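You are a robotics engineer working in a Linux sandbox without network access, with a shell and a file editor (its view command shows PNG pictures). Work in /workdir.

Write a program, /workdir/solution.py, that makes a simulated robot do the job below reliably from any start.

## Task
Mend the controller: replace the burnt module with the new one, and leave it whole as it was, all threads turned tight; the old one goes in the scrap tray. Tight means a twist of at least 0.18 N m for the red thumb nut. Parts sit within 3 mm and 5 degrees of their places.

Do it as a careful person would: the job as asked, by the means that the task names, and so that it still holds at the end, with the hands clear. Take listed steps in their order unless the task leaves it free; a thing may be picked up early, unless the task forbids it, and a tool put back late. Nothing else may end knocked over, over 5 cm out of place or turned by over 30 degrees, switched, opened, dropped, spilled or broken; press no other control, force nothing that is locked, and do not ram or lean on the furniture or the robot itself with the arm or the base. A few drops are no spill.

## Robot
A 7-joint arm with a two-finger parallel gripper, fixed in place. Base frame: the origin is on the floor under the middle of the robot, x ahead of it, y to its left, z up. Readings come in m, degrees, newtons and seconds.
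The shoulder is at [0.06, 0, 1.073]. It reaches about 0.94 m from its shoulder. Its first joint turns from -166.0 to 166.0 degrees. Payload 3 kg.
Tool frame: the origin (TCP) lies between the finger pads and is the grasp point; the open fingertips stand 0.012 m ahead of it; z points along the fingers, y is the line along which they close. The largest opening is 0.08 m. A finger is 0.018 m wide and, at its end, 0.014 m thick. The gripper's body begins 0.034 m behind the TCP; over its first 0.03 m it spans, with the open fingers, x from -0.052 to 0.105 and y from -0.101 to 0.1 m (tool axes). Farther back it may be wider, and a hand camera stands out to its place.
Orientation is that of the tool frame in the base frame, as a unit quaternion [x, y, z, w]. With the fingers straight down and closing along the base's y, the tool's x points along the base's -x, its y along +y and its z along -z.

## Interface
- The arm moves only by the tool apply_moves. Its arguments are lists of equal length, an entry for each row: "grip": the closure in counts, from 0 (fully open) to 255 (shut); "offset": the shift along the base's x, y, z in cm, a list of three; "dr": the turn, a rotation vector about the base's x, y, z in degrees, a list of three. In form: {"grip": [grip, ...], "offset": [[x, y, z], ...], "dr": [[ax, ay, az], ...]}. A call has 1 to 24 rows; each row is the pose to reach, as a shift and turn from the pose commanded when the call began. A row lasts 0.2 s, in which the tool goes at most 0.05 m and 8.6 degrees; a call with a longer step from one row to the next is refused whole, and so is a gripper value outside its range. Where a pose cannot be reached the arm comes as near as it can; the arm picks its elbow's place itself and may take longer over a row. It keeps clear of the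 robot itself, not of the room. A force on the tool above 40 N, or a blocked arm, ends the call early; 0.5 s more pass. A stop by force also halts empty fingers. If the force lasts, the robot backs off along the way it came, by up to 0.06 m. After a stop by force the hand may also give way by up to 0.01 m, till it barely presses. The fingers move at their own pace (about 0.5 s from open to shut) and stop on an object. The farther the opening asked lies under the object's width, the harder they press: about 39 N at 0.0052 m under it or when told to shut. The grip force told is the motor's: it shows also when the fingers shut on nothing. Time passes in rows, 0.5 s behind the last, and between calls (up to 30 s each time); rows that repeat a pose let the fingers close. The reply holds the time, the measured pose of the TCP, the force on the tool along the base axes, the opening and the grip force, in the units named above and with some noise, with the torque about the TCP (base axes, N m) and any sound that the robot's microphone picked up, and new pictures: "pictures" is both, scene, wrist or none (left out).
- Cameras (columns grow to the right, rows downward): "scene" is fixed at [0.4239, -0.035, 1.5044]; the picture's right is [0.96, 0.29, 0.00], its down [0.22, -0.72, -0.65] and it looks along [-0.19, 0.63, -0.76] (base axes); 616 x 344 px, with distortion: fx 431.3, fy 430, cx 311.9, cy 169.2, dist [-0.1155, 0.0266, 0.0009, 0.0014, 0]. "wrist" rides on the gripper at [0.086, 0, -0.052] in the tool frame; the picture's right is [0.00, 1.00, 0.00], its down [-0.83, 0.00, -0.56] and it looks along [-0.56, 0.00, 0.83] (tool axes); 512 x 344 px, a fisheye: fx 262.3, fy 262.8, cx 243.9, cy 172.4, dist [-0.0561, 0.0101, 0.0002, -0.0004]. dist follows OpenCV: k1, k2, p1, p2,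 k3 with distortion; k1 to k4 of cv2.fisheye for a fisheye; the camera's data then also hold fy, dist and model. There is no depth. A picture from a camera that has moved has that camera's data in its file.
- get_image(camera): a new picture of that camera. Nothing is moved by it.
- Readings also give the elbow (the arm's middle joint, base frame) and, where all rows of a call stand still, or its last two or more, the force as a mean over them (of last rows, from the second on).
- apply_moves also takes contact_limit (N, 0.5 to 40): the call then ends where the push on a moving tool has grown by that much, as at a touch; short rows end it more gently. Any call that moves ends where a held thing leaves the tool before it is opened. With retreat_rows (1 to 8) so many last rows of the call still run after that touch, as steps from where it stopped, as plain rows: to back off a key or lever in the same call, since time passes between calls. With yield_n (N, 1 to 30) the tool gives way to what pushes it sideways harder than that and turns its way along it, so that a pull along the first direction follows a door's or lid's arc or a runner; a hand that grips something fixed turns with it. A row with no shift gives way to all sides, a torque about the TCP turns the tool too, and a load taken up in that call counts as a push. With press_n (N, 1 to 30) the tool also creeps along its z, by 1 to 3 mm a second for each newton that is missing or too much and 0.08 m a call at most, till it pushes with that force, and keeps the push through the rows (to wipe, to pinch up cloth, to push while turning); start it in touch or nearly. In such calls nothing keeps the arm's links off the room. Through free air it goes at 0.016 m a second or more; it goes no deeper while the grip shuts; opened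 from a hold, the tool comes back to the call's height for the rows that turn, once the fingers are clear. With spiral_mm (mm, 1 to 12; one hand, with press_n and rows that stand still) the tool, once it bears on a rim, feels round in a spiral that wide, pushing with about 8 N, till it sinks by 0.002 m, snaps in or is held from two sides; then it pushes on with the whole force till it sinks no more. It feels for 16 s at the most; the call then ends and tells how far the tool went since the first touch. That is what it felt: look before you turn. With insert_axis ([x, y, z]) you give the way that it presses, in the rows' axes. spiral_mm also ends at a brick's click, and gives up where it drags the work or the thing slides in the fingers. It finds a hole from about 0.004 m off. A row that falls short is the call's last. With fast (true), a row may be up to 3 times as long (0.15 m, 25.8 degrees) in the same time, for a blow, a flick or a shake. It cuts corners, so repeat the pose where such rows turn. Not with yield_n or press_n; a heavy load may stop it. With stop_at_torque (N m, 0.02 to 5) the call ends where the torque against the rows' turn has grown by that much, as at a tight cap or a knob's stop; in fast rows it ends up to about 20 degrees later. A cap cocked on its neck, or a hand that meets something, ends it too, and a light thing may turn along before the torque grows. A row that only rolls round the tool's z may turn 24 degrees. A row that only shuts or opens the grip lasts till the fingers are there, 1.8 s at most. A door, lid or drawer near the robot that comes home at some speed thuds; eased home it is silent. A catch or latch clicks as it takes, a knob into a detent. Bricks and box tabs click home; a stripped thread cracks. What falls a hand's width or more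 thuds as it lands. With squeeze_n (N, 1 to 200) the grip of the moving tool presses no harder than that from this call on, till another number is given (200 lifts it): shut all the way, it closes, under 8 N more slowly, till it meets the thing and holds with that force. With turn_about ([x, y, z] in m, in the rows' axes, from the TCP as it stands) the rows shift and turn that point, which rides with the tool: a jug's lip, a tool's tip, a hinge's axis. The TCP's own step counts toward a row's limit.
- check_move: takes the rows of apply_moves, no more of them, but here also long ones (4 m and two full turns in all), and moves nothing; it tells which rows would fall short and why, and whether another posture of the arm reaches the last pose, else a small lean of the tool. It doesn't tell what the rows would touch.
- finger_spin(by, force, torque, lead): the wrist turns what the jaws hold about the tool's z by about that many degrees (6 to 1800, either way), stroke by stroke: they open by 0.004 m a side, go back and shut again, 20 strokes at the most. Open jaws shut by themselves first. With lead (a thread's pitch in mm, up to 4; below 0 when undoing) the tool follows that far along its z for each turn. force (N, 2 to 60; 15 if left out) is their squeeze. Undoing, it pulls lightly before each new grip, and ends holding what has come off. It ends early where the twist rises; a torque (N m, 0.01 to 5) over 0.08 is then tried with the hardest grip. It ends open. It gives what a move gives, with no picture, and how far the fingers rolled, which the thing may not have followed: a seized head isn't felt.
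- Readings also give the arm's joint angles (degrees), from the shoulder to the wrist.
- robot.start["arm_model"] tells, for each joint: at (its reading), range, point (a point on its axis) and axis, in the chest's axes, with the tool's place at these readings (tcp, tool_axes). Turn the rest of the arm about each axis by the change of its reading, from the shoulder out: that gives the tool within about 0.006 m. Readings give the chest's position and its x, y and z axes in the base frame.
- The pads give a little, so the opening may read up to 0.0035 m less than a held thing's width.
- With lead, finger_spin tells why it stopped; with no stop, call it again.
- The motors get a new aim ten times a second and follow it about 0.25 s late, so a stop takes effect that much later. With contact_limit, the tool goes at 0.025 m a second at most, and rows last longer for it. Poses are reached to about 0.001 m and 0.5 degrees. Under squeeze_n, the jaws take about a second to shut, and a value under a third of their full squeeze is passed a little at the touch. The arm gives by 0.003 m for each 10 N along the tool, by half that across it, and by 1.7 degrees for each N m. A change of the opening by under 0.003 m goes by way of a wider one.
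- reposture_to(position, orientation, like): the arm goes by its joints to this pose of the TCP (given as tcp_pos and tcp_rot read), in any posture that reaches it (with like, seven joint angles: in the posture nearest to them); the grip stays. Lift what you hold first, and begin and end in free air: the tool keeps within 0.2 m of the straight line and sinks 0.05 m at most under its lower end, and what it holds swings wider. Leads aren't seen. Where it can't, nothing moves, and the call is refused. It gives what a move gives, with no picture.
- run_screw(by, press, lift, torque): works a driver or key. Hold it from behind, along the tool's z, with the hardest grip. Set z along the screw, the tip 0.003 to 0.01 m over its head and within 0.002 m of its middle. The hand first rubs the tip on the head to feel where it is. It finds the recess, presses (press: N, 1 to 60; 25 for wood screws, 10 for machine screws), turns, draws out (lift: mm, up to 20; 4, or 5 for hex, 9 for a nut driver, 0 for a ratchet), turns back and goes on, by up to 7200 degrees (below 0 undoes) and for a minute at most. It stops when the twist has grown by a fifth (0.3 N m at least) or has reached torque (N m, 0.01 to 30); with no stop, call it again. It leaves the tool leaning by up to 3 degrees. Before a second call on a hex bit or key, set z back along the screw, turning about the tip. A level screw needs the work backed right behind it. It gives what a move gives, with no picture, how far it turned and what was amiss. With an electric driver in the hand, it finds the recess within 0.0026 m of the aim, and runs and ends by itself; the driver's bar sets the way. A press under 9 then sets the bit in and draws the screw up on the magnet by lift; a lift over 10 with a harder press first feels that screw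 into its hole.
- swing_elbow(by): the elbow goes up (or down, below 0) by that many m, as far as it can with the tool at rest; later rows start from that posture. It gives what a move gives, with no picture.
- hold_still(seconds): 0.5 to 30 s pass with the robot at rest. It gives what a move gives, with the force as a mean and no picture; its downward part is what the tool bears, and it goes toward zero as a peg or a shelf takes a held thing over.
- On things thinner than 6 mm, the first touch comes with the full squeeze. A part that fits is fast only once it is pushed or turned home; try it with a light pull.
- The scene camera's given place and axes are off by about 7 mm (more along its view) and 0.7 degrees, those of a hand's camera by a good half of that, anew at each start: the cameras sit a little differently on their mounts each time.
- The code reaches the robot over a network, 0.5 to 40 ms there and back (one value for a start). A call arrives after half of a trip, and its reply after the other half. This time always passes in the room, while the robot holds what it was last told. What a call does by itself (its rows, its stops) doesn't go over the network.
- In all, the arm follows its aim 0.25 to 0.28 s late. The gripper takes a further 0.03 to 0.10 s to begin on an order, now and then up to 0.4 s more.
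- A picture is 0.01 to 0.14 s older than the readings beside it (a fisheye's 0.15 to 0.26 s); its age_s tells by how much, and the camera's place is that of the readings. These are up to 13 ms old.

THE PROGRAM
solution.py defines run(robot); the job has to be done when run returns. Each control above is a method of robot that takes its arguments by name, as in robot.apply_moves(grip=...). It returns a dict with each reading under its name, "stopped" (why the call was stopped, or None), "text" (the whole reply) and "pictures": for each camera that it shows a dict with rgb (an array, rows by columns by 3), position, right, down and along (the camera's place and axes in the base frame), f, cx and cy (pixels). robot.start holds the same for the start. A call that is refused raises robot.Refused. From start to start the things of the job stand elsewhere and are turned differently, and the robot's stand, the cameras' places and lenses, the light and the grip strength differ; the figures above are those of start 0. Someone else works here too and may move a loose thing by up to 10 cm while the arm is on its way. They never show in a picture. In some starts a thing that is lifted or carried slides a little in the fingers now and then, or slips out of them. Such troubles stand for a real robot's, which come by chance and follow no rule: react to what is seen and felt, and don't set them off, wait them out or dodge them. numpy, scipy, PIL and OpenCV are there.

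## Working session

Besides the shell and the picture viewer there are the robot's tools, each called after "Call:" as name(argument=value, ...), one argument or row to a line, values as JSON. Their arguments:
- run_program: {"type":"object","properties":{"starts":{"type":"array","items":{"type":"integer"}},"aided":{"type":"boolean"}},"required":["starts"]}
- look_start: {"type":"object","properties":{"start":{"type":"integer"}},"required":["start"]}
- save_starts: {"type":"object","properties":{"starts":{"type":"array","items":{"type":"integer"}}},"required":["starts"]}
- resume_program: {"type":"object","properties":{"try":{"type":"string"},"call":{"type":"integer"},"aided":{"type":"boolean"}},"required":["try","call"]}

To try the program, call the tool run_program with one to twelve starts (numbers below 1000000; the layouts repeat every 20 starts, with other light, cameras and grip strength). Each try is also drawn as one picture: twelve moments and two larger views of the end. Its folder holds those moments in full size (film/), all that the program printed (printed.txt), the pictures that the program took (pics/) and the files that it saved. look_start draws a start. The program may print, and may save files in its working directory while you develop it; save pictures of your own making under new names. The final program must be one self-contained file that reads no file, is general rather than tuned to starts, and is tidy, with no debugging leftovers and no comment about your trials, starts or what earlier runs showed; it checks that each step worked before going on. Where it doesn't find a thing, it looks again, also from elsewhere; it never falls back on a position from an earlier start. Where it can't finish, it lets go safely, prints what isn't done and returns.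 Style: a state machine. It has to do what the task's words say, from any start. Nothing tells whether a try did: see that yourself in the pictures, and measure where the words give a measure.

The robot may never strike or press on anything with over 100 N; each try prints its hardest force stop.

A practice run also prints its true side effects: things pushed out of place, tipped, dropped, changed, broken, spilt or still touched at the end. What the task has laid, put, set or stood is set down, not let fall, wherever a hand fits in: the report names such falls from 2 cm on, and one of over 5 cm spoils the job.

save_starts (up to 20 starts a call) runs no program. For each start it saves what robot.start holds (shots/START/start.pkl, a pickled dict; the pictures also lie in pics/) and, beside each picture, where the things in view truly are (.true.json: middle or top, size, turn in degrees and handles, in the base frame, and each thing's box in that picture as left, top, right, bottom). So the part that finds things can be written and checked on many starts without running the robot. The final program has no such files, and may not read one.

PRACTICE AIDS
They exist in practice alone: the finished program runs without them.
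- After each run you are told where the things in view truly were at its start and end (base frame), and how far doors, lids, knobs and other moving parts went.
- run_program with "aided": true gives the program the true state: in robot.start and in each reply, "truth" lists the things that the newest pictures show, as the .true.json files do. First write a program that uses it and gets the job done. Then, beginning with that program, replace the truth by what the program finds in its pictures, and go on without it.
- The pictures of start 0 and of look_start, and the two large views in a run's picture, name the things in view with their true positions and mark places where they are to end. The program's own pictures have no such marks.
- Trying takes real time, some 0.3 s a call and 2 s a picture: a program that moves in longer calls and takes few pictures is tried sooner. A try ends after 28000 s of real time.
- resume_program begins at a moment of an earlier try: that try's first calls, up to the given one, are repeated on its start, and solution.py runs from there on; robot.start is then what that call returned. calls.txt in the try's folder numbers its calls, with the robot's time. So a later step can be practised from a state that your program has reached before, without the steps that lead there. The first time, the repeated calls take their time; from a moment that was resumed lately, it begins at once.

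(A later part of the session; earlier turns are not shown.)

```bash
cd /workdir && ls && wc -l src/*.py && cat build.py && cat ed.py && cat src/a_geometry.py
```

```text
build.py
cal.pkl
cal005.pkl
data_tail.py
dbg.py
dbg_tail.py
ed.py
ev.py
exp_tail.py
explib.py
geo.py
ih.py
lib.py
mont.py
pics
rl.py
runs
shots
solution.py
src
src_010
src_011
st.py
start0
t1.py
t2.py
t3.py
t4.py
t5.py
t6.py
t7.py
t8.py
t9.py
t_cal.py
t_cal2.py
t_mod0.py
tlib.py
u1.py
u2.py
u3.py
u4.py
u5.py
u6.py
v
vis.py
w1.py
w2.pkl
w2.py
w3.py
w4.py
w5.py
w6.py
w7.py
  171 src/a_geometry.py
  234 src/b_vision.py
  139 src/c_search.py
  149 src/d_arm.py
  250 src/e_bench.py
  151 src/f_plan.py
  287 src/g_skills.py
  280 src/h_job.py
 1661 total
import sys,glob
s=''.join(open(f).read() for f in sorted(glob.glob('src/[a-y]_*.py')))
open('lib.py','w').write(s)
if len(sys.argv)>1:
    if sys.argv[1]!='final': s+=''.join(open(f).read() for f in sys.argv[1:])
    open('solution.py','w').write(s)
def sub(f,a,b,n=1):
    s=open(f).read(); assert s.count(a)>=1,(f,a); assert n==0 or s.count(a)==n,(f,a,s.count(a)); open(f,'w').write(s.replace(a,b))
def cut(f,a,b,new=''):
    s=open(f).read(); i=s.index(a); j=s.index(b,i) if b else len(s); open(f,'w').write(s[:i]+new+s[j:])
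A,B,C,D,Ee,F,G,H=['/workdir/src/'+x for x in 'a_geometry.py b_vision.py c_search.py d_arm.py e_bench.py f_plan.py g_skills.py h_job.py'.split()]
T='/workdir/dbg_tail.py'
"""Mend the heater controller: swap its burnt power module for the new one.

Lengths are in metres and angles in degrees. The controller's frame lies in the middle of its top
face, with x along the clamp bar and y toward the back. A part's frame lies in its middle.
"""
import itertools
from enum import Enum
from functools import cached_property, lru_cache
from typing import NamedTuple

import cv2
import numpy as np
from scipy import ndimage
from scipy.spatial.transform import Rotation

X, Y, Z = np.eye(3)


class Setback(Exception):
    """A step did not work out and has to be tried afresh."""


# ---------------------------------------------------------------------------------------- geometry

def unit(v):
    return v / (np.linalg.norm(v, axis=-1, keepdims=True) + 1e-12)


def wrap(angle):
    return (angle + 180) % 360 - 180


def angle_between(a, b):
    return np.degrees(np.arccos(np.clip(unit(a) @ unit(b), -1, 1)))


def turn(axis, angle):
    return Rotation.from_rotvec(np.radians(angle) * unit(axis)).as_matrix()


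def swing(a, b):
    """The shortest turn that takes direction a to direction b."""
    return turn(np.cross(a, b), angle_between(a, b))


def lattice(*axes):
    return np.array(list(itertools.product(*axes)), float)


class Pose:
    """A place and an orientation."""

    def __init__(self, p=(0, 0, 0), R=np.eye(3)):
        self.p, self.R = np.array(p, float), np.array(R, float)

    @property
    def yaw(self):
        return np.degrees(np.arctan2(self.R[1, 0], self.R[0, 0]))

    def at(self, points):
        return np.asarray(points, float) @ self.R.T + self.p

    def local(self, points):
        return (np.asarray(points, float) - self.p) @ self.R

    def __mul__(self, other):
        return Pose(self.at(other.p), self.R @ other.R)

    def inverse(self):
        return Pose(-self.p @ self.R, self.R.T)

    def shifted(self, shift):
        return Pose(self.p + shift, self.R)

    def gap_to(self, other):
        """The shift and the turn (radians) that lead to the other pose."""
        return np.r_[other.p - self.p, Rotation.from_matrix(other.R @ self.R.T).as_rotvec()]

    def nudged(self, step, axes):
        """Shifted by step[:3] and turned about its origin by step[3:] (radians), along the given axes."""
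        return Pose(self.p + axes @ step[:3], Rotation.from_rotvec(axes @ step[3:6]).as_matrix() @ self.R)


class Box:
    """A box between two corners, given in some frame."""

    def __init__(self, frame, low, high):
        self.pose = frame * Pose(np.add(low, high) / 2)
        self.half = np.abs(np.subtract(high, low)) / 2

    def distance(self, points):
        beyond = np.abs(self.pose.local(points)) - self.half
        return np.linalg.norm(np.maximum(beyond, 0), axis=-1) + np.minimum(beyond.max(-1), 0)

    def skin(self, spacing):
        """Points all over the surface."""
        points = lattice(*(np.linspace(-h, h, 2 + int(2 * h / spacing)) for h in self.half))
        return self.pose.at(points[np.any(np.isclose(np.abs(points), self.half), axis=1)])

    def hides(self, eye, points, depth=0.004):
        origin = self.pose.local(eye)
        way = self.pose.local(points) - origin
        heading = unit(way) + 1e-9
        a, b = (-self.half - origin) / heading, (self.half - origin) / heading
        enter, leave = np.minimum(a, b).max(-1), np.maximum(a, b).min(-1)
        return (enter < leave) & (leave > 0) & (enter < np.linalg.norm(way, axis=-1) - depth)


def hidden(boxes, eye, points):
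    return np.any([np.zeros(len(points), bool)] + [box.hides(eye, points) for box in boxes], axis=0)


class Shape:
    """An upright convex prism, perhaps narrower at its foot or on a wider plate, and the mix of colour
    channels in which it stands out."""

    def __init__(self, outline, height, spacing, foot=1.0, plate=None, **colour):
        self.plate, self.colour = plate, colour
        n = len(outline)
        low = np.column_stack([foot * outline, np.full(n, -height / 2)])
        high = np.column_stack([outline, np.full(n, height / 2)])
        self.half = high.max(0)
        self.normals = np.vstack([unit(np.cross(np.roll(low, -1, 0) - low, high - low)), Z, -Z])
        self.offsets = np.r_[np.sum(self.normals[:n] * low, 1), height / 2, height / 2]
        samples = []
        for i in range(n):
            j = (i + 1) % n
            for a, b, face in ((high[i], high[j], n), (low[i], low[j], n + 1), (low[j], high[j], j)):
                count = round(np.linalg.norm(b - a) / spacing)
                samples += [(a + (b - a) * (k + 0.5) / count, unit(b - a), (i, face)) for k in range(count)]
        self.points, self.tangents, self.faces = (np.array(column) for column in zip(*samples))

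    @classmethod
    def cuboid(cls, x, y, z, spacing, **more):
        return cls(np.array([[1, 1], [-1, 1], [-1, -1], [1, -1]]) * [x / 2, y / 2], z, spacing, **more)

    @classmethod
    def cylinder(cls, radius, z, spacing, **more):
        angles = np.linspace(0, 2 * np.pi, 32, endpoint=False)
        return cls(radius * np.column_stack([np.cos(angles), np.sin(angles)]), z, spacing, **more)

    def outline(self, eye, creases=False):
        """Points on the edges that bound the shape as seen from `eye`, and those edges' directions."""
        facing = (self.normals @ eye > self.offsets)[self.faces]
        on = facing[:, 0] != facing[:, 1]
        if creases:
            on |= facing[:, 0] & (np.sum(self.normals[self.faces[:, 0]] * self.normals[self.faces[:, 1]], 1) < 0.5)
        return self.points[on], self.tangents[on]

    def box(self, pose, margin=0.0):
        return Box(pose, -self.half - margin, self.half + margin)


BLOCK = Shape.cuboid(0.2303, 0.1003, 0.0002, 0.004, light=0.5, green=-1.5)
NUT = Shape.cylinder(0.0127, 0.0092, 0.002, warm=1.0, green=-1.0)
BAR = Shape.cuboid(0.224, 0.016, 0.010, 0.002, light=-0.5, tint=-1.0, warm=-1.5)
MODULE = Shape.cuboid(0.0253, 0.035, 0.0165, 0.002, plate=([-0.014, -0.021, -0.0125], [0.014, 0.021, -0.0085]), light=-0.5, tint=-1.0)
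TRAY = Shape.cuboid(0.098, 0.083, 0.0245, 0.005, foot=0.93, warm=1.0, green=0.5)
PAD = Shape.cuboid(0.069, 0.069, 0.012, 0.005, green=-2.0)

BLOCK_HEIGHT = 0.045
STUD_X, STUD_TOP = 0.098, 0.040
SOCKET_X = (-0.05, 0.0, 0.05)
BAR_Z, NUT_Z, MODULE_Z = 0.025, 0.0404, 0.0119

TAB = Shape.cuboid(0.0063, 0.0008, 0.008, 0.002)
NUT_DETAIL = [(NUT, Pose()), (Shape.cylinder(0.0075, 0.0058, 0.0015), Pose([0, 0, -0.0075]))]
NUT_DETAIL += [(Shape.cylinder(0.0034, 0.0002, 0.0006), Pose([0, 0, z])) for z in (0.0046, -0.0104)]
BAR_DETAIL = [(BAR, Pose())] + [(Shape.cylinder(0.004, 0.0002, 0.0006), Pose([x, 0, 0.005])) for x in (-STUD_X, STUD_X)]
MODULE_DETAIL = [(MODULE, Pose()), (Shape.cuboid(0.028, 0.042, 0.003, 0.002), Pose([0, 0, -0.0104]))]
MODULE_DETAIL += [(TAB, Pose([x, y, 0.0121])) for x, y in ((-0.007, -0.0135), (0.007, -0.0135), (0, 0.0135))]
```

```bash
cd /workdir && cat src/b_vision.py
```

```text
# ------------------------------------------------------------------------------------------ vision

class View:
    """One picture with its camera, and the parts of the hand that stand in its way."""

    def __init__(self, picture, mount=Pose(), screens=()):
        self.rgb = picture["rgb"].astype(np.float32)
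        self.focal = np.array([picture["f"], picture.get("fy", picture["f"])])
        self.centre = np.array([picture["cx"], picture["cy"]])
        self.dist = np.array(picture.get("dist", np.zeros(5)), float)
        self.fisheye = picture.get("model") == "fisheye"
        axes = np.array([picture["right"], picture["down"], picture["along"]]).T
        self.nominal = Pose(picture["position"], Rotation.from_matrix(axes).as_matrix())
        self.camera = self.nominal * mount
        self.screens = list(screens)
        self.images = {}

    @cached_property
    def channels(self):
        red, green, blue = np.moveaxis(np.log(cv2.GaussianBlur(self.rgb, (0, 0), 0.6) + 8), 2, 0)
        greenness = green - (red + blue) / 2
        return {"light": (red + green + blue) / 3, "green": greenness, "tint": np.abs(greenness), "warm": (red - blue) / 2}

    def image(self, shape):
        """A picture in which the shape is brighter than what surrounds it."""
        if shape not in self.images:
            self.images[shape] = sum(weight * self.channels[name] for name, weight in shape.colour.items())
        return self.images[shape]

    @cached_property
    def mat(self):
        """Where the picture shows the bare green mat."""
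        green, warm, light = (cv2.blur(self.channels[name], (3, 3)) for name in ("green", "warm", "light"))
        greenish = (green >= min(0.1, np.percentile(green, 90))) & (green - warm >= np.percentile(green - warm, 40))
        alike = (np.abs(green - np.median(green[greenish])) < 0.075) & (np.abs(warm - np.median(warm[greenish])) < 0.1)
        return alike & (light > np.median(light[greenish]) - 0.6)

    @cached_property
    def sharpness(self):
        """How strongly the colour changes across lines that run in each of eight directions."""
        colour = np.dstack([self.channels[name] for name in ("light", "green", "warm")])
        dx, dy = (cv2.Sobel(colour, cv2.CV_32F, *order, scale=1 / 8) for order in ((1, 0), (0, 1)))
        changes = (np.linalg.norm(np.cos(a) * dy - np.sin(a) * dx, axis=2).astype(np.float32) for a in np.arange(8) * np.pi / 8)
        return [cv2.GaussianBlur(change / (change + 0.1), (0, 0), 0.7) for change in changes]

    def bend(self, t):
        s, k = t * t, self.dist
        return 1 + s * (k[0] + s * (k[1] + (s * (k[2] + s * k[3]) if self.fisheye else 0)))

    def project(self, points):
        q = self.camera.local(points)
        r = np.hypot(q[..., 0], q[..., 1]) + 1e-12
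        angle = np.minimum(np.arctan2(r, q[..., 2]), 1.5)
        t = angle if self.fisheye else np.tan(angle)
        return q[..., :2] * (t * self.bend(t) / r)[..., None] * self.focal + self.centre

    def ray(self, pixels):
        m = (np.asarray(pixels, float) - self.centre) / self.focal
        t = bent = np.linalg.norm(m, axis=-1) + 1e-12
        for _ in range(8):
            t = bent / self.bend(t)
        angle = t if self.fisheye else np.arctan(t)
        return np.concatenate([m * (np.sin(angle) / bent)[..., None], np.cos(angle)[..., None]], -1) @ self.camera.R.T

    def shows(self, points, screens=()):
        pixels = self.project(points)
        within = np.all((pixels > 5) & (pixels < np.array(self.rgb.shape[1::-1]) - 6), axis=-1)
        within &= np.linalg.norm((pixels - self.centre) / self.focal, axis=-1) < 0.95
        return within & ~hidden(self.screens + list(screens), self.camera.p, points)

    def outline(self, shape, pose, screens):
        """The shape's outline as far as it is in view: points, their pixels and the inward directions."""
        points, tangents = shape.outline(pose.local(self.camera.p))
        points, tangents = pose.at(points), tangents @ pose.R.T
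        seen = self.shows(points, list(screens) + ([Box(pose, *shape.plate)] if shape.plate else []))
        points, tangents = points[seen], tangents[seen]
        pixels = self.project(points)
        along = unit(self.project(points + 1e-4 * tangents) - pixels)
        inward = along[:, ::-1] * [-1, 1]
        deeper = self.project(points + 1e-3 * (pose.p - points)) - pixels
        return points, pixels, inward * np.sign(np.sum(inward * deeper, 1))[:, None]

    def edges(self, shape, pose, screens, reach):
        """The outline's points that have an edge within `reach` pixels, each with the normal of the
        plane through that edge and the camera; and how many points are in view."""
        points, pixels, inward = self.outline(shape, pose, screens)
        if not len(points):
            return points, points, 0
        along = inward[:, ::-1] * [-1, 1]
        steps = np.arange(-reach - 3, reach + 3.1, 0.5)
        comb = pixels[:, None, None] + inward[:, None, None] * steps[:, None, None] + along[:, None, None] * [[-1], [0], [1]]
        rows, lines = np.arange(len(points)), comb.reshape(len(points), -1, 2)
        rise = slope(sample(self.image(shape), lines).reshape(comb.shape[:3]).mean(2))
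        best = np.argmax(rise[:, 6:-6] * (1 - 0.3 * (steps[6:-6] / reach) ** 2), 1) + 6
        colours = sample(self.rgb, lines).reshape(comb.shape[:3] + (3,)).mean(2)
        change = unit(colours[rows, best + 4] - colours[rows, best - 4])
        sharp = slope(np.sum(colours * change[:, None], 2))
        peak = np.argmax(np.where(np.abs(np.arange(len(steps)) - best[:, None]) <= 3, sharp, -np.inf), 1)
        a, b, c = (sharp[rows, peak + k] for k in (-1, 0, 1))
        found = (rise[rows, best] > 0.025) & (b >= a) & (b >= c) & (b > 1.5)
        shift = steps[peak] + 0.25 * (a - c) / np.minimum(a - 2 * b + c, -1e-9)
        hits = (pixels + inward * shift[:, None])[found]
        planes = unit(np.cross(self.ray(hits), self.ray(hits + along[found])))
        return points[found], planes, len(points)


def sample(image, pixels):
    grid = np.asarray(pixels, np.float32)
    values = cv2.remap(image, grid.reshape(-1, grid.shape[-2], 2), None, cv2.INTER_LINEAR, borderMode=cv2.BORDER_REPLICATE)
    return values.reshape(grid.shape[:-1] + image.shape[2:])


def slope(profiles):
    return 2 * ndimage.gaussian_filter1d(profiles, 1.2, axis=1, order=1, mode="nearest")


def slack(across, up, tilt, yaw):
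    """How freely a fit may shift and turn a thing."""
    return np.r_[across, across, up, np.radians([tilt, tilt, yaw])]


def lever(points, origin, planes, axes):
    return np.hstack([planes @ axes, np.cross(points - origin, planes) @ axes])


def edge_equations(view, pieces, pose, screens, reach, axes):
    """Misses in pixels, their change with the pose and with the camera, and the count of points in view."""
    found = [view.edges(shape, pose * offset, screens, reach) for shape, offset in pieces]
    points, planes = (np.vstack([f[k] for f in found]) for k in (0, 1))
    sight = points - view.camera.p
    planes = planes * (view.focal[0] / np.linalg.norm(sight, axis=1))[:, None]
    return (np.sum(planes * sight, 1), lever(points, pose.p, planes, axes),
            -lever(points, view.camera.p, planes, view.camera.R), sum(f[2] for f in found))


def robust_step(misses, changes, freedom, gone, scale):
    """The step that best undoes the misses, wild ones aside, while the way gone stays within `freedom`."""
    step, stiffness = np.zeros(len(freedom)), 1 / freedom ** 2
    for softness in (4, 2, 1, 1, 1):
        weights = 1 / (1 + ((misses + changes @ step) / (scale * softness)) ** 2) ** 2
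        weighted = changes.T * weights
        step = -np.linalg.solve(weighted @ changes + np.diag(stiffness), weighted @ misses + stiffness * gone)
    return step


def fit(pieces, pose, views, screens, freedom, axes=np.eye(3), reaches=(6, 4, 3, 2)):
    """Pulls a model's outline onto the edges in the pictures. Gives the pose and the share that matches."""
    gone = np.zeros(6)
    for reach in reaches:
        misses, changes, _, counts = zip(*(edge_equations(view, pieces, pose, screens, reach, axes) for view in views))
        misses, changes = np.concatenate(misses), np.vstack(changes)
        step = robust_step(misses, changes, freedom, gone, 0.4 + 0.2 * reach)
        pose, gone = pose.nudged(step, axes), gone + step
    return pose, np.sum(np.abs(misses + changes @ step) < 1.0) / max(sum(counts), 20 * min(len(views), 3))


def best_matches(pieces, poses, shifts, views, screens, count):
    """Tries each pose at each shift, and gives those whose outline has the most contrast."""
    ranked = []
    for pose in poses:
        total, weight = np.zeros(len(shifts)), 20
        for view, (shape, offset) in itertools.product(views, pieces):
            points, pixels, inward = view.outline(shape, pose * offset, screens)
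            if len(points):
                keep = slice(None, None, 1 + len(points) // 50)
                middle = (pose * offset).p
                moved = pixels[keep] + (view.project(middle + shifts) - view.project(middle))[:, None]
                image = view.image(shape)
                contrast = sample(image, moved + 3 * inward[keep]) - sample(image, moved - 3 * inward[keep])
                total += np.clip(contrast, -0.3, 0.3).sum(1)
                weight += moved.shape[1]
        ranked.append((total.max() / weight, pose.shifted(shifts[total.argmax()])))
    return [pose for _, pose in sorted(ranked, key=lambda entry: -entry[0])[:count]]


def calibrate(pieces, pose, views, screens):
    """Finds a level thing and the wrist camera's error on its mount together, from several views."""
    gone, mount = np.zeros(12), Pose()
    freedom = np.r_[slack(0.05, 0.05, 1e-3, 20), slack(0.003, 0.003, 0.3, 0.3)]
    shifts = lattice(np.arange(-0.021, 0.022, 0.003), np.arange(-0.021, 0.022, 0.003), [0])
    for view in views:
        view.camera = view.nominal
    apparent = [fit(pieces, best_matches(pieces, [pose], shifts, [view], screens, 1)[0], [view], screens,
                    slack(0.01, 0.01, 1, 3))[0] for view in views]
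    for reach in (0, 0, 4, 3, 2, 2):
        misses, changes, count = [], [], 0
        for view, seen in zip(views, apparent):
            if reach:
                miss, by_pose, by_camera, in_view = edge_equations(view, pieces, pose, screens, reach, np.eye(3))
            else:
                miss, by_pose, by_camera, in_view = edge_equations(view, pieces, seen, screens, 2, np.eye(3))
                miss = miss + by_pose @ seen.gap_to(pose)
            misses.append(miss)
            changes.append(np.hstack([by_pose, by_camera]))
            count += in_view
        misses, changes = np.concatenate(misses), np.vstack(changes)
        step = robust_step(misses, changes, freedom, gone, 0.4 + 0.2 * reach if reach else 6)
        pose, mount, gone = pose.nudged(step[:6], np.eye(3)), mount.nudged(step[6:], mount.R), gone + step
        for k, view in enumerate(views):
            moved = view.nominal * mount * view.camera.inverse()
            view.camera, apparent[k] = view.nominal * mount, moved * apparent[k]
    return pose, mount, np.sum(np.abs(misses + changes @ step) < 1.0) / max(count, 20)


WHOLE_CONTROLLER = [(BLOCK, Pose())] + [(NUT, Pose([x, 0, NUT_Z])) for x in (-STUD_X, STUD_X)]


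def controller_screens(block):
    """What stands on the closed controller and may hide its rim."""
    return [Box(block, [-0.113, -0.010, 0.019], [0.113, 0.010, 0.030]), Box(block, [-0.066, -0.02, 0.002], [0.066, 0.02, 0.028])]


def spot_controller(view, shoulder):
    """The controller's rough pose from one picture, by its two red nuts and its rim; or None."""
    red = (view.image(NUT) > 0.55) & (view.channels["green"] < -0.18)
    _, _, stats, middles = cv2.connectedComponentsWithStats(ndimage.binary_closing(red).astype(np.uint8))
    spots = [(view.ray(middle), stat[cv2.CC_STAT_AREA]) for middle, stat in zip(middles[1:], stats[1:])]
    spots = [(ray, area) for ray, area in spots if area > 12 and ray[2] < -0.2]
    best, best_share = None, 0.45
    for (a, area_a), (b, area_b) in itertools.combinations(spots, 2):
        a, b = a / -a[2], b / -b[2]
        drop = 2 * STUD_X / np.linalg.norm(a - b)
        expected = np.pi * (0.013 * view.focal[0] / (drop * np.linalg.norm(a + b) / 2)) ** 2
        if not 0.25 < min(area_a, area_b) / expected <= max(area_a, area_b) / expected < 2.5:
            continue
        middle = view.camera.p + drop * (a + b) / 2 - NUT_Z * Z
        along = unit(b - a) * np.sign(np.cross(b - a, middle - shoulder)[2])
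        pose = Pose(middle, np.column_stack([along, np.cross(Z, along), Z]))
        pose, share = fit(WHOLE_CONTROLLER, pose, [view], controller_screens(pose), slack(0.01, 0.01, 1e-3, 3))
        if share > best_share:
            best, best_share = pose, share
    return best
```

```bash
cd /workdir && cat src/c_search.py src/d_arm.py
```

```text
CELL = 0.004
MAP_X, MAP_Y = np.arange(-0.42, 0.42, CELL), np.arange(-0.34, 0.30, CELL)
MAP_SIZE = (len(MAP_X), len(MAP_Y))


def overhead_map(views, images, screens, frame, level):
    """The pictures laid over each other on a level plane, and where any of them shows that plane."""
    grid = frame.at(lattice(MAP_X, MAP_Y, [level]))
    total, weight = np.zeros(MAP_SIZE, np.float32), np.zeros(MAP_SIZE, np.float32)
    for view, image in zip(views, images):
        seen = view.shows(grid, screens).reshape(MAP_SIZE)
        total += seen * sample(image, view.project(grid).reshape(MAP_SIZE + (2,)))
        weight += seen
    return total / np.maximum(weight, 1), (weight > 0).astype(np.float32)


def likely_poses(shape, views, screens, frame, level, count):
    """Where on a level a patch of the shape's colour and size stands out on all sides: (contrast, pose)."""
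    images = [view.image(shape) - np.median(view.image(shape)[view.mat]) for view in views]
    values, known = overhead_map(views, images, screens, frame, level)
    a, b = shape.half[:2]
    span = CELL * np.arange(-int(np.hypot(a, b) / CELL) - 5, int(np.hypot(a, b) / CELL) + 6)
    yaws = np.arange(0, 180, np.clip(np.degrees(b / a), 4, 15))

    def mean(mask, least):
        kernel = (mask / mask.sum()).astype(np.float32)
        share = cv2.filter2D(known, -1, kernel, borderType=cv2.BORDER_CONSTANT)
        total = cv2.filter2D(values, -1, kernel, borderType=cv2.BORDER_CONSTANT)
        return np.where(share > least, total / np.maximum(share, least), np.nan)

    responses = []
    for yaw in yaws:
        x, y = np.moveaxis((lattice(span, span, [0]) @ turn(Z, yaw))[:, :2].reshape(len(span), len(span), 2), 2, 0)
        inner = mean((np.abs(x) < a) & (np.abs(y) < b), 0.5)
        sides = [(np.abs(x) < a) & (np.abs(y - s * (b + 0.011)) < 0.005) for s in (-1, 1)]
        sides += [(np.abs(y) < b) & (np.abs(x - s * (a + 0.011)) < 0.005) for s in (-1, 1)]
        contrasts = np.sort(np.nan_to_num([inner - mean(side, 0.3) for side in sides], nan=9), axis=0)
        contrasts = np.where(contrasts > 8, contrasts[0], contrasts)
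        responses.append(np.where(contrasts[0] > 8, 0, 0.5 * contrasts[0] + 0.5 * contrasts.mean(0)))
    best, which = np.max(responses, axis=0), np.argmax(responses, axis=0)
    peaks = np.argwhere((best == ndimage.maximum_filter(best, 9)) & (best > 0.08))
    found = [(best[i, j], frame * Pose([MAP_X[i], MAP_Y[j], level], turn(Z, yaws[which[i, j]]))) for i, j in peaks]
    return sorted(found, key=lambda entry: -entry[0])[:count]


def surface_warmth(pose, views, screens):
    """How brown a module's body looks."""
    spots = lattice([-0.008, 0, 0.008], [-0.0175, 0.0175], [-0.003, 0, 0.004])
    normals = np.sign(spots * Y) @ pose.R.T
    values = []
    for view in views:
        points = pose.at(spots)
        seen = view.shows(points, screens) & (np.sum(unit(view.camera.p - points) * normals, 1) > 0.25)
        values += list(sample(view.channels["warm"] - view.channels["green"], view.project(points))[0 + np.flatnonzero(seen)])
    return np.mean(values) if values else 0.0


def tab_evidence(pose, views, screens):
    """Above zero if the module's single tab is at its +y end and the pair at its -y end.

    The tabs are mirrors. From outside a tab shows the bench and is lighter than the black top behind
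    it; from inside it shows that top and is darker than what lies behind it.
    """
    evidence = 0.0
    for view, end in itertools.product(views, (-1, 1)):
        spots = lattice([-0.007, 0, 0.007], [end * 0.0135], [0.0125, 0.014])
        points = pose.at(np.vstack([spots + dx * X for dx in (-0.001, 0, 0.001)]))
        toward = unit(pose.local(view.camera.p) - spots.mean(0))
        if abs(toward[1]) > max(0.35, 1.3 * abs(toward[0])) and view.shows(points, screens).all():
            left, middle, right = sample(view.channels["light"], view.project(points)).reshape(3, 3, 2).mean((0, 2))
            lighter = np.median([middle - left, middle - right, 0])
            from_outside = toward[1] * end > 0
            evidence += end * np.clip(lighter, -0.5, 0.5) * (0.5 if from_outside else -1.0)
    return evidence


def wireframe(pieces, pose, view, screens=()):
    """Points on all of a model's edges that are in view, and the direction of each in the picture."""
    points, tangents = [], []
    for shape, offset in pieces:
        placed = pose * offset
        own, along = shape.outline(placed.local(view.camera.p), creases=True)
        own, along = placed.at(own), along @ placed.R.T
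        seen = view.shows(own, screens)
        for other, other_offset in pieces:
            seen &= ~other.box(pose * other_offset).hides(view.camera.p, own, 0.002) | (other is shape)
        points.append(own[seen])
        tangents.append(along[seen])
    points, tangents = np.vstack(points), np.vstack(tangents)
    run = view.project(points + 1e-4 * tangents) - view.project(points)
    return points, np.round(np.arctan2(run[:, 1], run[:, 0]) / (np.pi / 8)).astype(int) % 8


def detail_match(pieces, pose, views, screens):
    """How sharp the pictures are, on average, along a model's edges."""
    values = []
    for view in views:
        points, directions = wireframe(pieces, pose, view, screens)
        pixels = view.project(points)
        values += [sample(view.sharpness[k], pixels[directions == k]) for k in set(directions)]
    return np.concatenate(values).mean() if values else 0.0


def find_in_hand(part, expected, view, screens, axes):
    """Where a held part lies between the pads, which let it shift and turn only in their own plane;
    and how well its edges and its colour match there."""
    screens = [box for box in screens if box.distance(expected.p) < 0.04]

    def strengths(pose, shifts):
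        points, directions = wireframe(part.detail, pose, view, screens)
        pixels = view.project(points + shifts[:, None])
        total = sum((sample(view.sharpness[k], pixels[:, directions == k]).sum(1) for k in set(directions)), np.zeros(len(shifts)))
        total /= max(len(points), 30)
        rim, _, inward = view.outline(part.shape, pose, screens)
        if part.colourful and len(rim):
            pixels, image = view.project(rim + shifts[:, None]), view.image(part.shape)
            contrast = sample(image, pixels + 3 * inward) - sample(image, pixels - 3 * inward)
            total += 0.5 * np.clip(contrast, -0.3, 0.3).sum(1) / max(len(rim), 15)
        return total

    def search(pose, spans, step, pitches):
        shifts = step * lattice(*(np.arange(-span, span + 1) for span in spans)) @ axes.T
        tries = [Pose(pose.p, turn(axes[:, 1], pitch) @ pose.R) for pitch in pitches]
        scores = np.array([strengths(turned, shifts) for turned in tries])
        scores -= 3 * np.linalg.norm(pose.p + shifts - expected.p, axis=1)
        scores -= 0.002 * np.array([[angle_between(turned.R[:, 2], expected.R[:, 2])] for turned in tries])
        i, j = np.unravel_index(scores.argmax(), scores.shape)
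        return tries[i].shifted(shifts[j]), scores[i, j]

    def polish(pose):
        for _ in range(2):
            pose, score = search(pose, (4, 1, 4), 0.00025, np.arange(-1.5, 1.6, 0.5))
        return pose, score

    near = polish(search(expected, (2, 3, 2), 0.0005, [0])[0])
    far = polish(search(near[0], (17, 0, 17), 0.0007, np.arange(-30, 31, 2))[0])
    return far if far[1] > near[1] + 0.02 else near


# --------------------------------------------------------------------------------------------- arm

DOWN = np.diag([-1.0, 1.0, -1.0])
FULL_OPENING = 0.08
WRIST_BACK, WRIST_OFFSET, ARM_LENGTH = 0.207, 0.088, 0.716
ROLL_MIDDLE, ROLL_RANGE = 45, 150
USUAL_MISS, LARGEST_NUDGE = slack(0.0012, 0.0012, 0.8, 0.8), slack(0.0005, 0.0005, 0.25, 0.25)


def pointing(point, yaw, axis=-Z):
    """A pose of the tool with the fingers along `axis`, rolled to `yaw`."""
    return Pose(point, swing(-Z, axis) @ turn(Z, yaw) @ DOWN)


def heading(tool):
    flat = swing(tool.R[:, 2], -Z) @ tool.R
    return np.degrees(np.arctan2(-flat[1, 0], -flat[0, 0]))


def finger_boxes(tool, opening, margin=0.0):
    segments = ((0.009, 0.0, 0.015, -0.012, 0.012), (0.010, 0.004, 0.027, -0.024, -0.010), (0.012, 0.010, 0.040, -0.036, -0.021))
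    return [Box(tool, [-x - margin, side * (opening / 2 + inner), back], [x + margin, side * (opening / 2 + outer + margin), front + margin])
            for x, inner, outer, back, front in segments for side in (-1, 1)]


def palm_box(tool):
    return Box(tool, [-0.028, -0.102, -0.11], [0.028, 0.102, -0.034])


@lru_cache(maxsize=None)
def hand_skin(opening):
    """Points all over the hand in the tool's frame, and the room that each should have."""
    fingers = np.vstack([box.skin(0.007) for box in finger_boxes(Pose(), opening)])
    camera, back, wrist = (Box(Pose(), low, high) for low, high in (
        ([0.04, -0.024, -0.11], [0.112, 0.024, -0.040]), ([-0.054, -0.04, -0.11], [0, 0.04, -0.036]), ([-0.05, -0.05, -0.26], [0.05, 0.05, -0.11])))
    body = np.vstack([box.skin(0.012) for box in (palm_box(Pose()), camera, back)])
    body = np.vstack([body[body[:, 2] > -0.06], wrist.skin(0.05), camera.skin(0.04), palm_box(Pose()).skin(0.04)])
    return np.vstack([fingers, body]), np.r_[np.zeros(len(fingers)), np.full(len(body), 0.004)]


class Arm:
    """The robot's controls, in terms of poses. `tool` is the measured pose and `aim` the commanded one."""

    def __init__(self, robot):
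        self.robot, self.reading = robot, robot.start
        self.shoulder = np.add(robot.start["chest position"], robot.start["arm_model"]["point"][1])
        self.aim, self.opening = self.tool, FULL_OPENING
        self.lens = self.tool.inverse() * View(robot.start["pictures"]["wrist"]).nominal

    @property
    def tool(self):
        return Pose(self.reading["tcp_pos"], Rotation.from_quat(self.reading["tcp_rot"]).as_matrix())

    @property
    def gap(self):
        return self.reading["finger_gap"]

    @property
    def gripping(self):
        return self.reading["grasp_force"] > 3 and self.gap > 0.005

    def azimuth(self, point):
        return np.degrees(np.arctan2(point[1] - self.shoulder[1], point[0] - self.shoulder[0]))

    def overreach(self, tool):
        """By how much the pose lies beyond the arm's reach."""
        axis = tool.R[:, 2]
        way = tool.p - WRIST_BACK * axis - self.shoulder
        along = way @ axis
        return np.hypot(along, np.linalg.norm(way - along * axis) - WRIST_OFFSET) - ARM_LENGTH

    def roll(self, tool):
        """How far the pose turns the last joint from the middle of its range."""
        return wrap(heading(tool) - self.azimuth(tool.p) - ROLL_MIDDLE)

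    def can_take(self, tool):
        return self.overreach(tool) <= 0 and abs(self.roll(tool)) <= ROLL_RANGE

    def within_reach(self, tool):
        return tool.shifted(unit((self.shoulder - tool.p) * [1, 1, 0]) * 1.1 * max(0, self.overreach(tool) + 0.008))

    def aimed_at(self, point, yaw, distance, tilt):
        """The tool's pose at which the wrist camera looks at a point, so far off the vertical."""
        R = pointing(point, yaw).R @ turn(Y, angle_between(self.lens.R[:, 2], Z) - tilt)
        return self.within_reach(Pose(point - R @ self.lens.at(distance * Z), R))

    def path(self, start, goal, step):
        """Poses from start to goal, rolling the way round that the last joint allows."""
        joint = self.azimuth(self.tool.p) - self.reading["joint angles"][6]
        first = joint + wrap(heading(start) - joint)
        last = first + wrap(heading(goal) - first)
        if abs(last - first) > 20:
            last = self.azimuth(goal.p) + ROLL_MIDDLE + self.roll(goal)
        a, b = start.R[:, 2], goal.R[:, 2]
        count = int(max(np.linalg.norm(goal.p - start.p) / step, (abs(last - first) + angle_between(a, b)) / 8)) + 1
        return [pointing(start.p + k * (goal.p - start.p), first + k * (last - first), a + k * (b - a))
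                for k in np.arange(1, count + 1) / count]

    def follow(self, poses, rest=1, **options):
        """Goes through the poses. Gives the reason if the arm stopped on the way."""
        rows = list(poses) + [poses[-1]] * rest
        grip = round(255 * (1 - self.opening / FULL_OPENING))
        for first in range(0, len(rows), 20):
            batch = rows[first:first + 20]
            self.reading = self.robot.apply_moves(
                grip=[grip] * len(batch), offset=[(100 * (row.p - self.aim.p)).tolist() for row in batch],
                dr=[Rotation.from_matrix(row.R @ self.aim.R.T).as_rotvec(degrees=True).tolist() for row in batch], **options)
            stopped = self.reading["stopped"] or ("out of reach" if "out of reach" in self.reading["text"] else None)
            self.aim = self.tool if stopped or "press_n" in options else batch[-1]
            if stopped:
                return stopped
        if "contact_limit" in options:
            miss = self.aim.gap_to(self.tool)
            self.aim = self.aim.nudged(miss - np.clip(miss, -USUAL_MISS, USUAL_MISS), np.eye(3))
        return None

    def move(self, goal, step=0.03, **options):
        return self.follow(self.path(self.aim, goal, step), **options)

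    def shift(self, way, step=0.03, **options):
        return self.move(self.aim.shifted(way), step, **options)

    def settle(self, goal, within, span=0.02):
        """Works the tool onto a pose, until things up to `span` from it are that near their places."""
        for attempt in range(8):
            miss = goal.gap_to(self.tool)
            if np.linalg.norm(miss[:3] * [1, 1, 0.4]) + span * np.linalg.norm(miss[3:] * [0.4, 0.4, 1]) < within * (1 + attempt / 6):
                return
            if attempt:
                self.aim = self.aim.nudged(np.clip(0.6 * miss, -LARGEST_NUDGE, LARGEST_NUDGE), np.eye(3))
            if self.move(goal, 0.005, contact_limit=10):
                return

    def set_jaws(self, opening):
        self.opening = opening
        self.follow([self.aim])

    def press_down(self, force, **options):
        self.follow([self.aim], rest=3, press_n=force, insert_axis=[0, 0, -1], **options)

    def spin(self, **options):
        self.reading = self.robot.finger_spin(**options)
        self.aim, self.opening = self.tool, 0.0 if self.gripping else self.gap
        return self.reading["stopped"] or ""

    def picture(self, camera):
        return self.robot.get_image(camera=camera)["pictures"][camera]
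```

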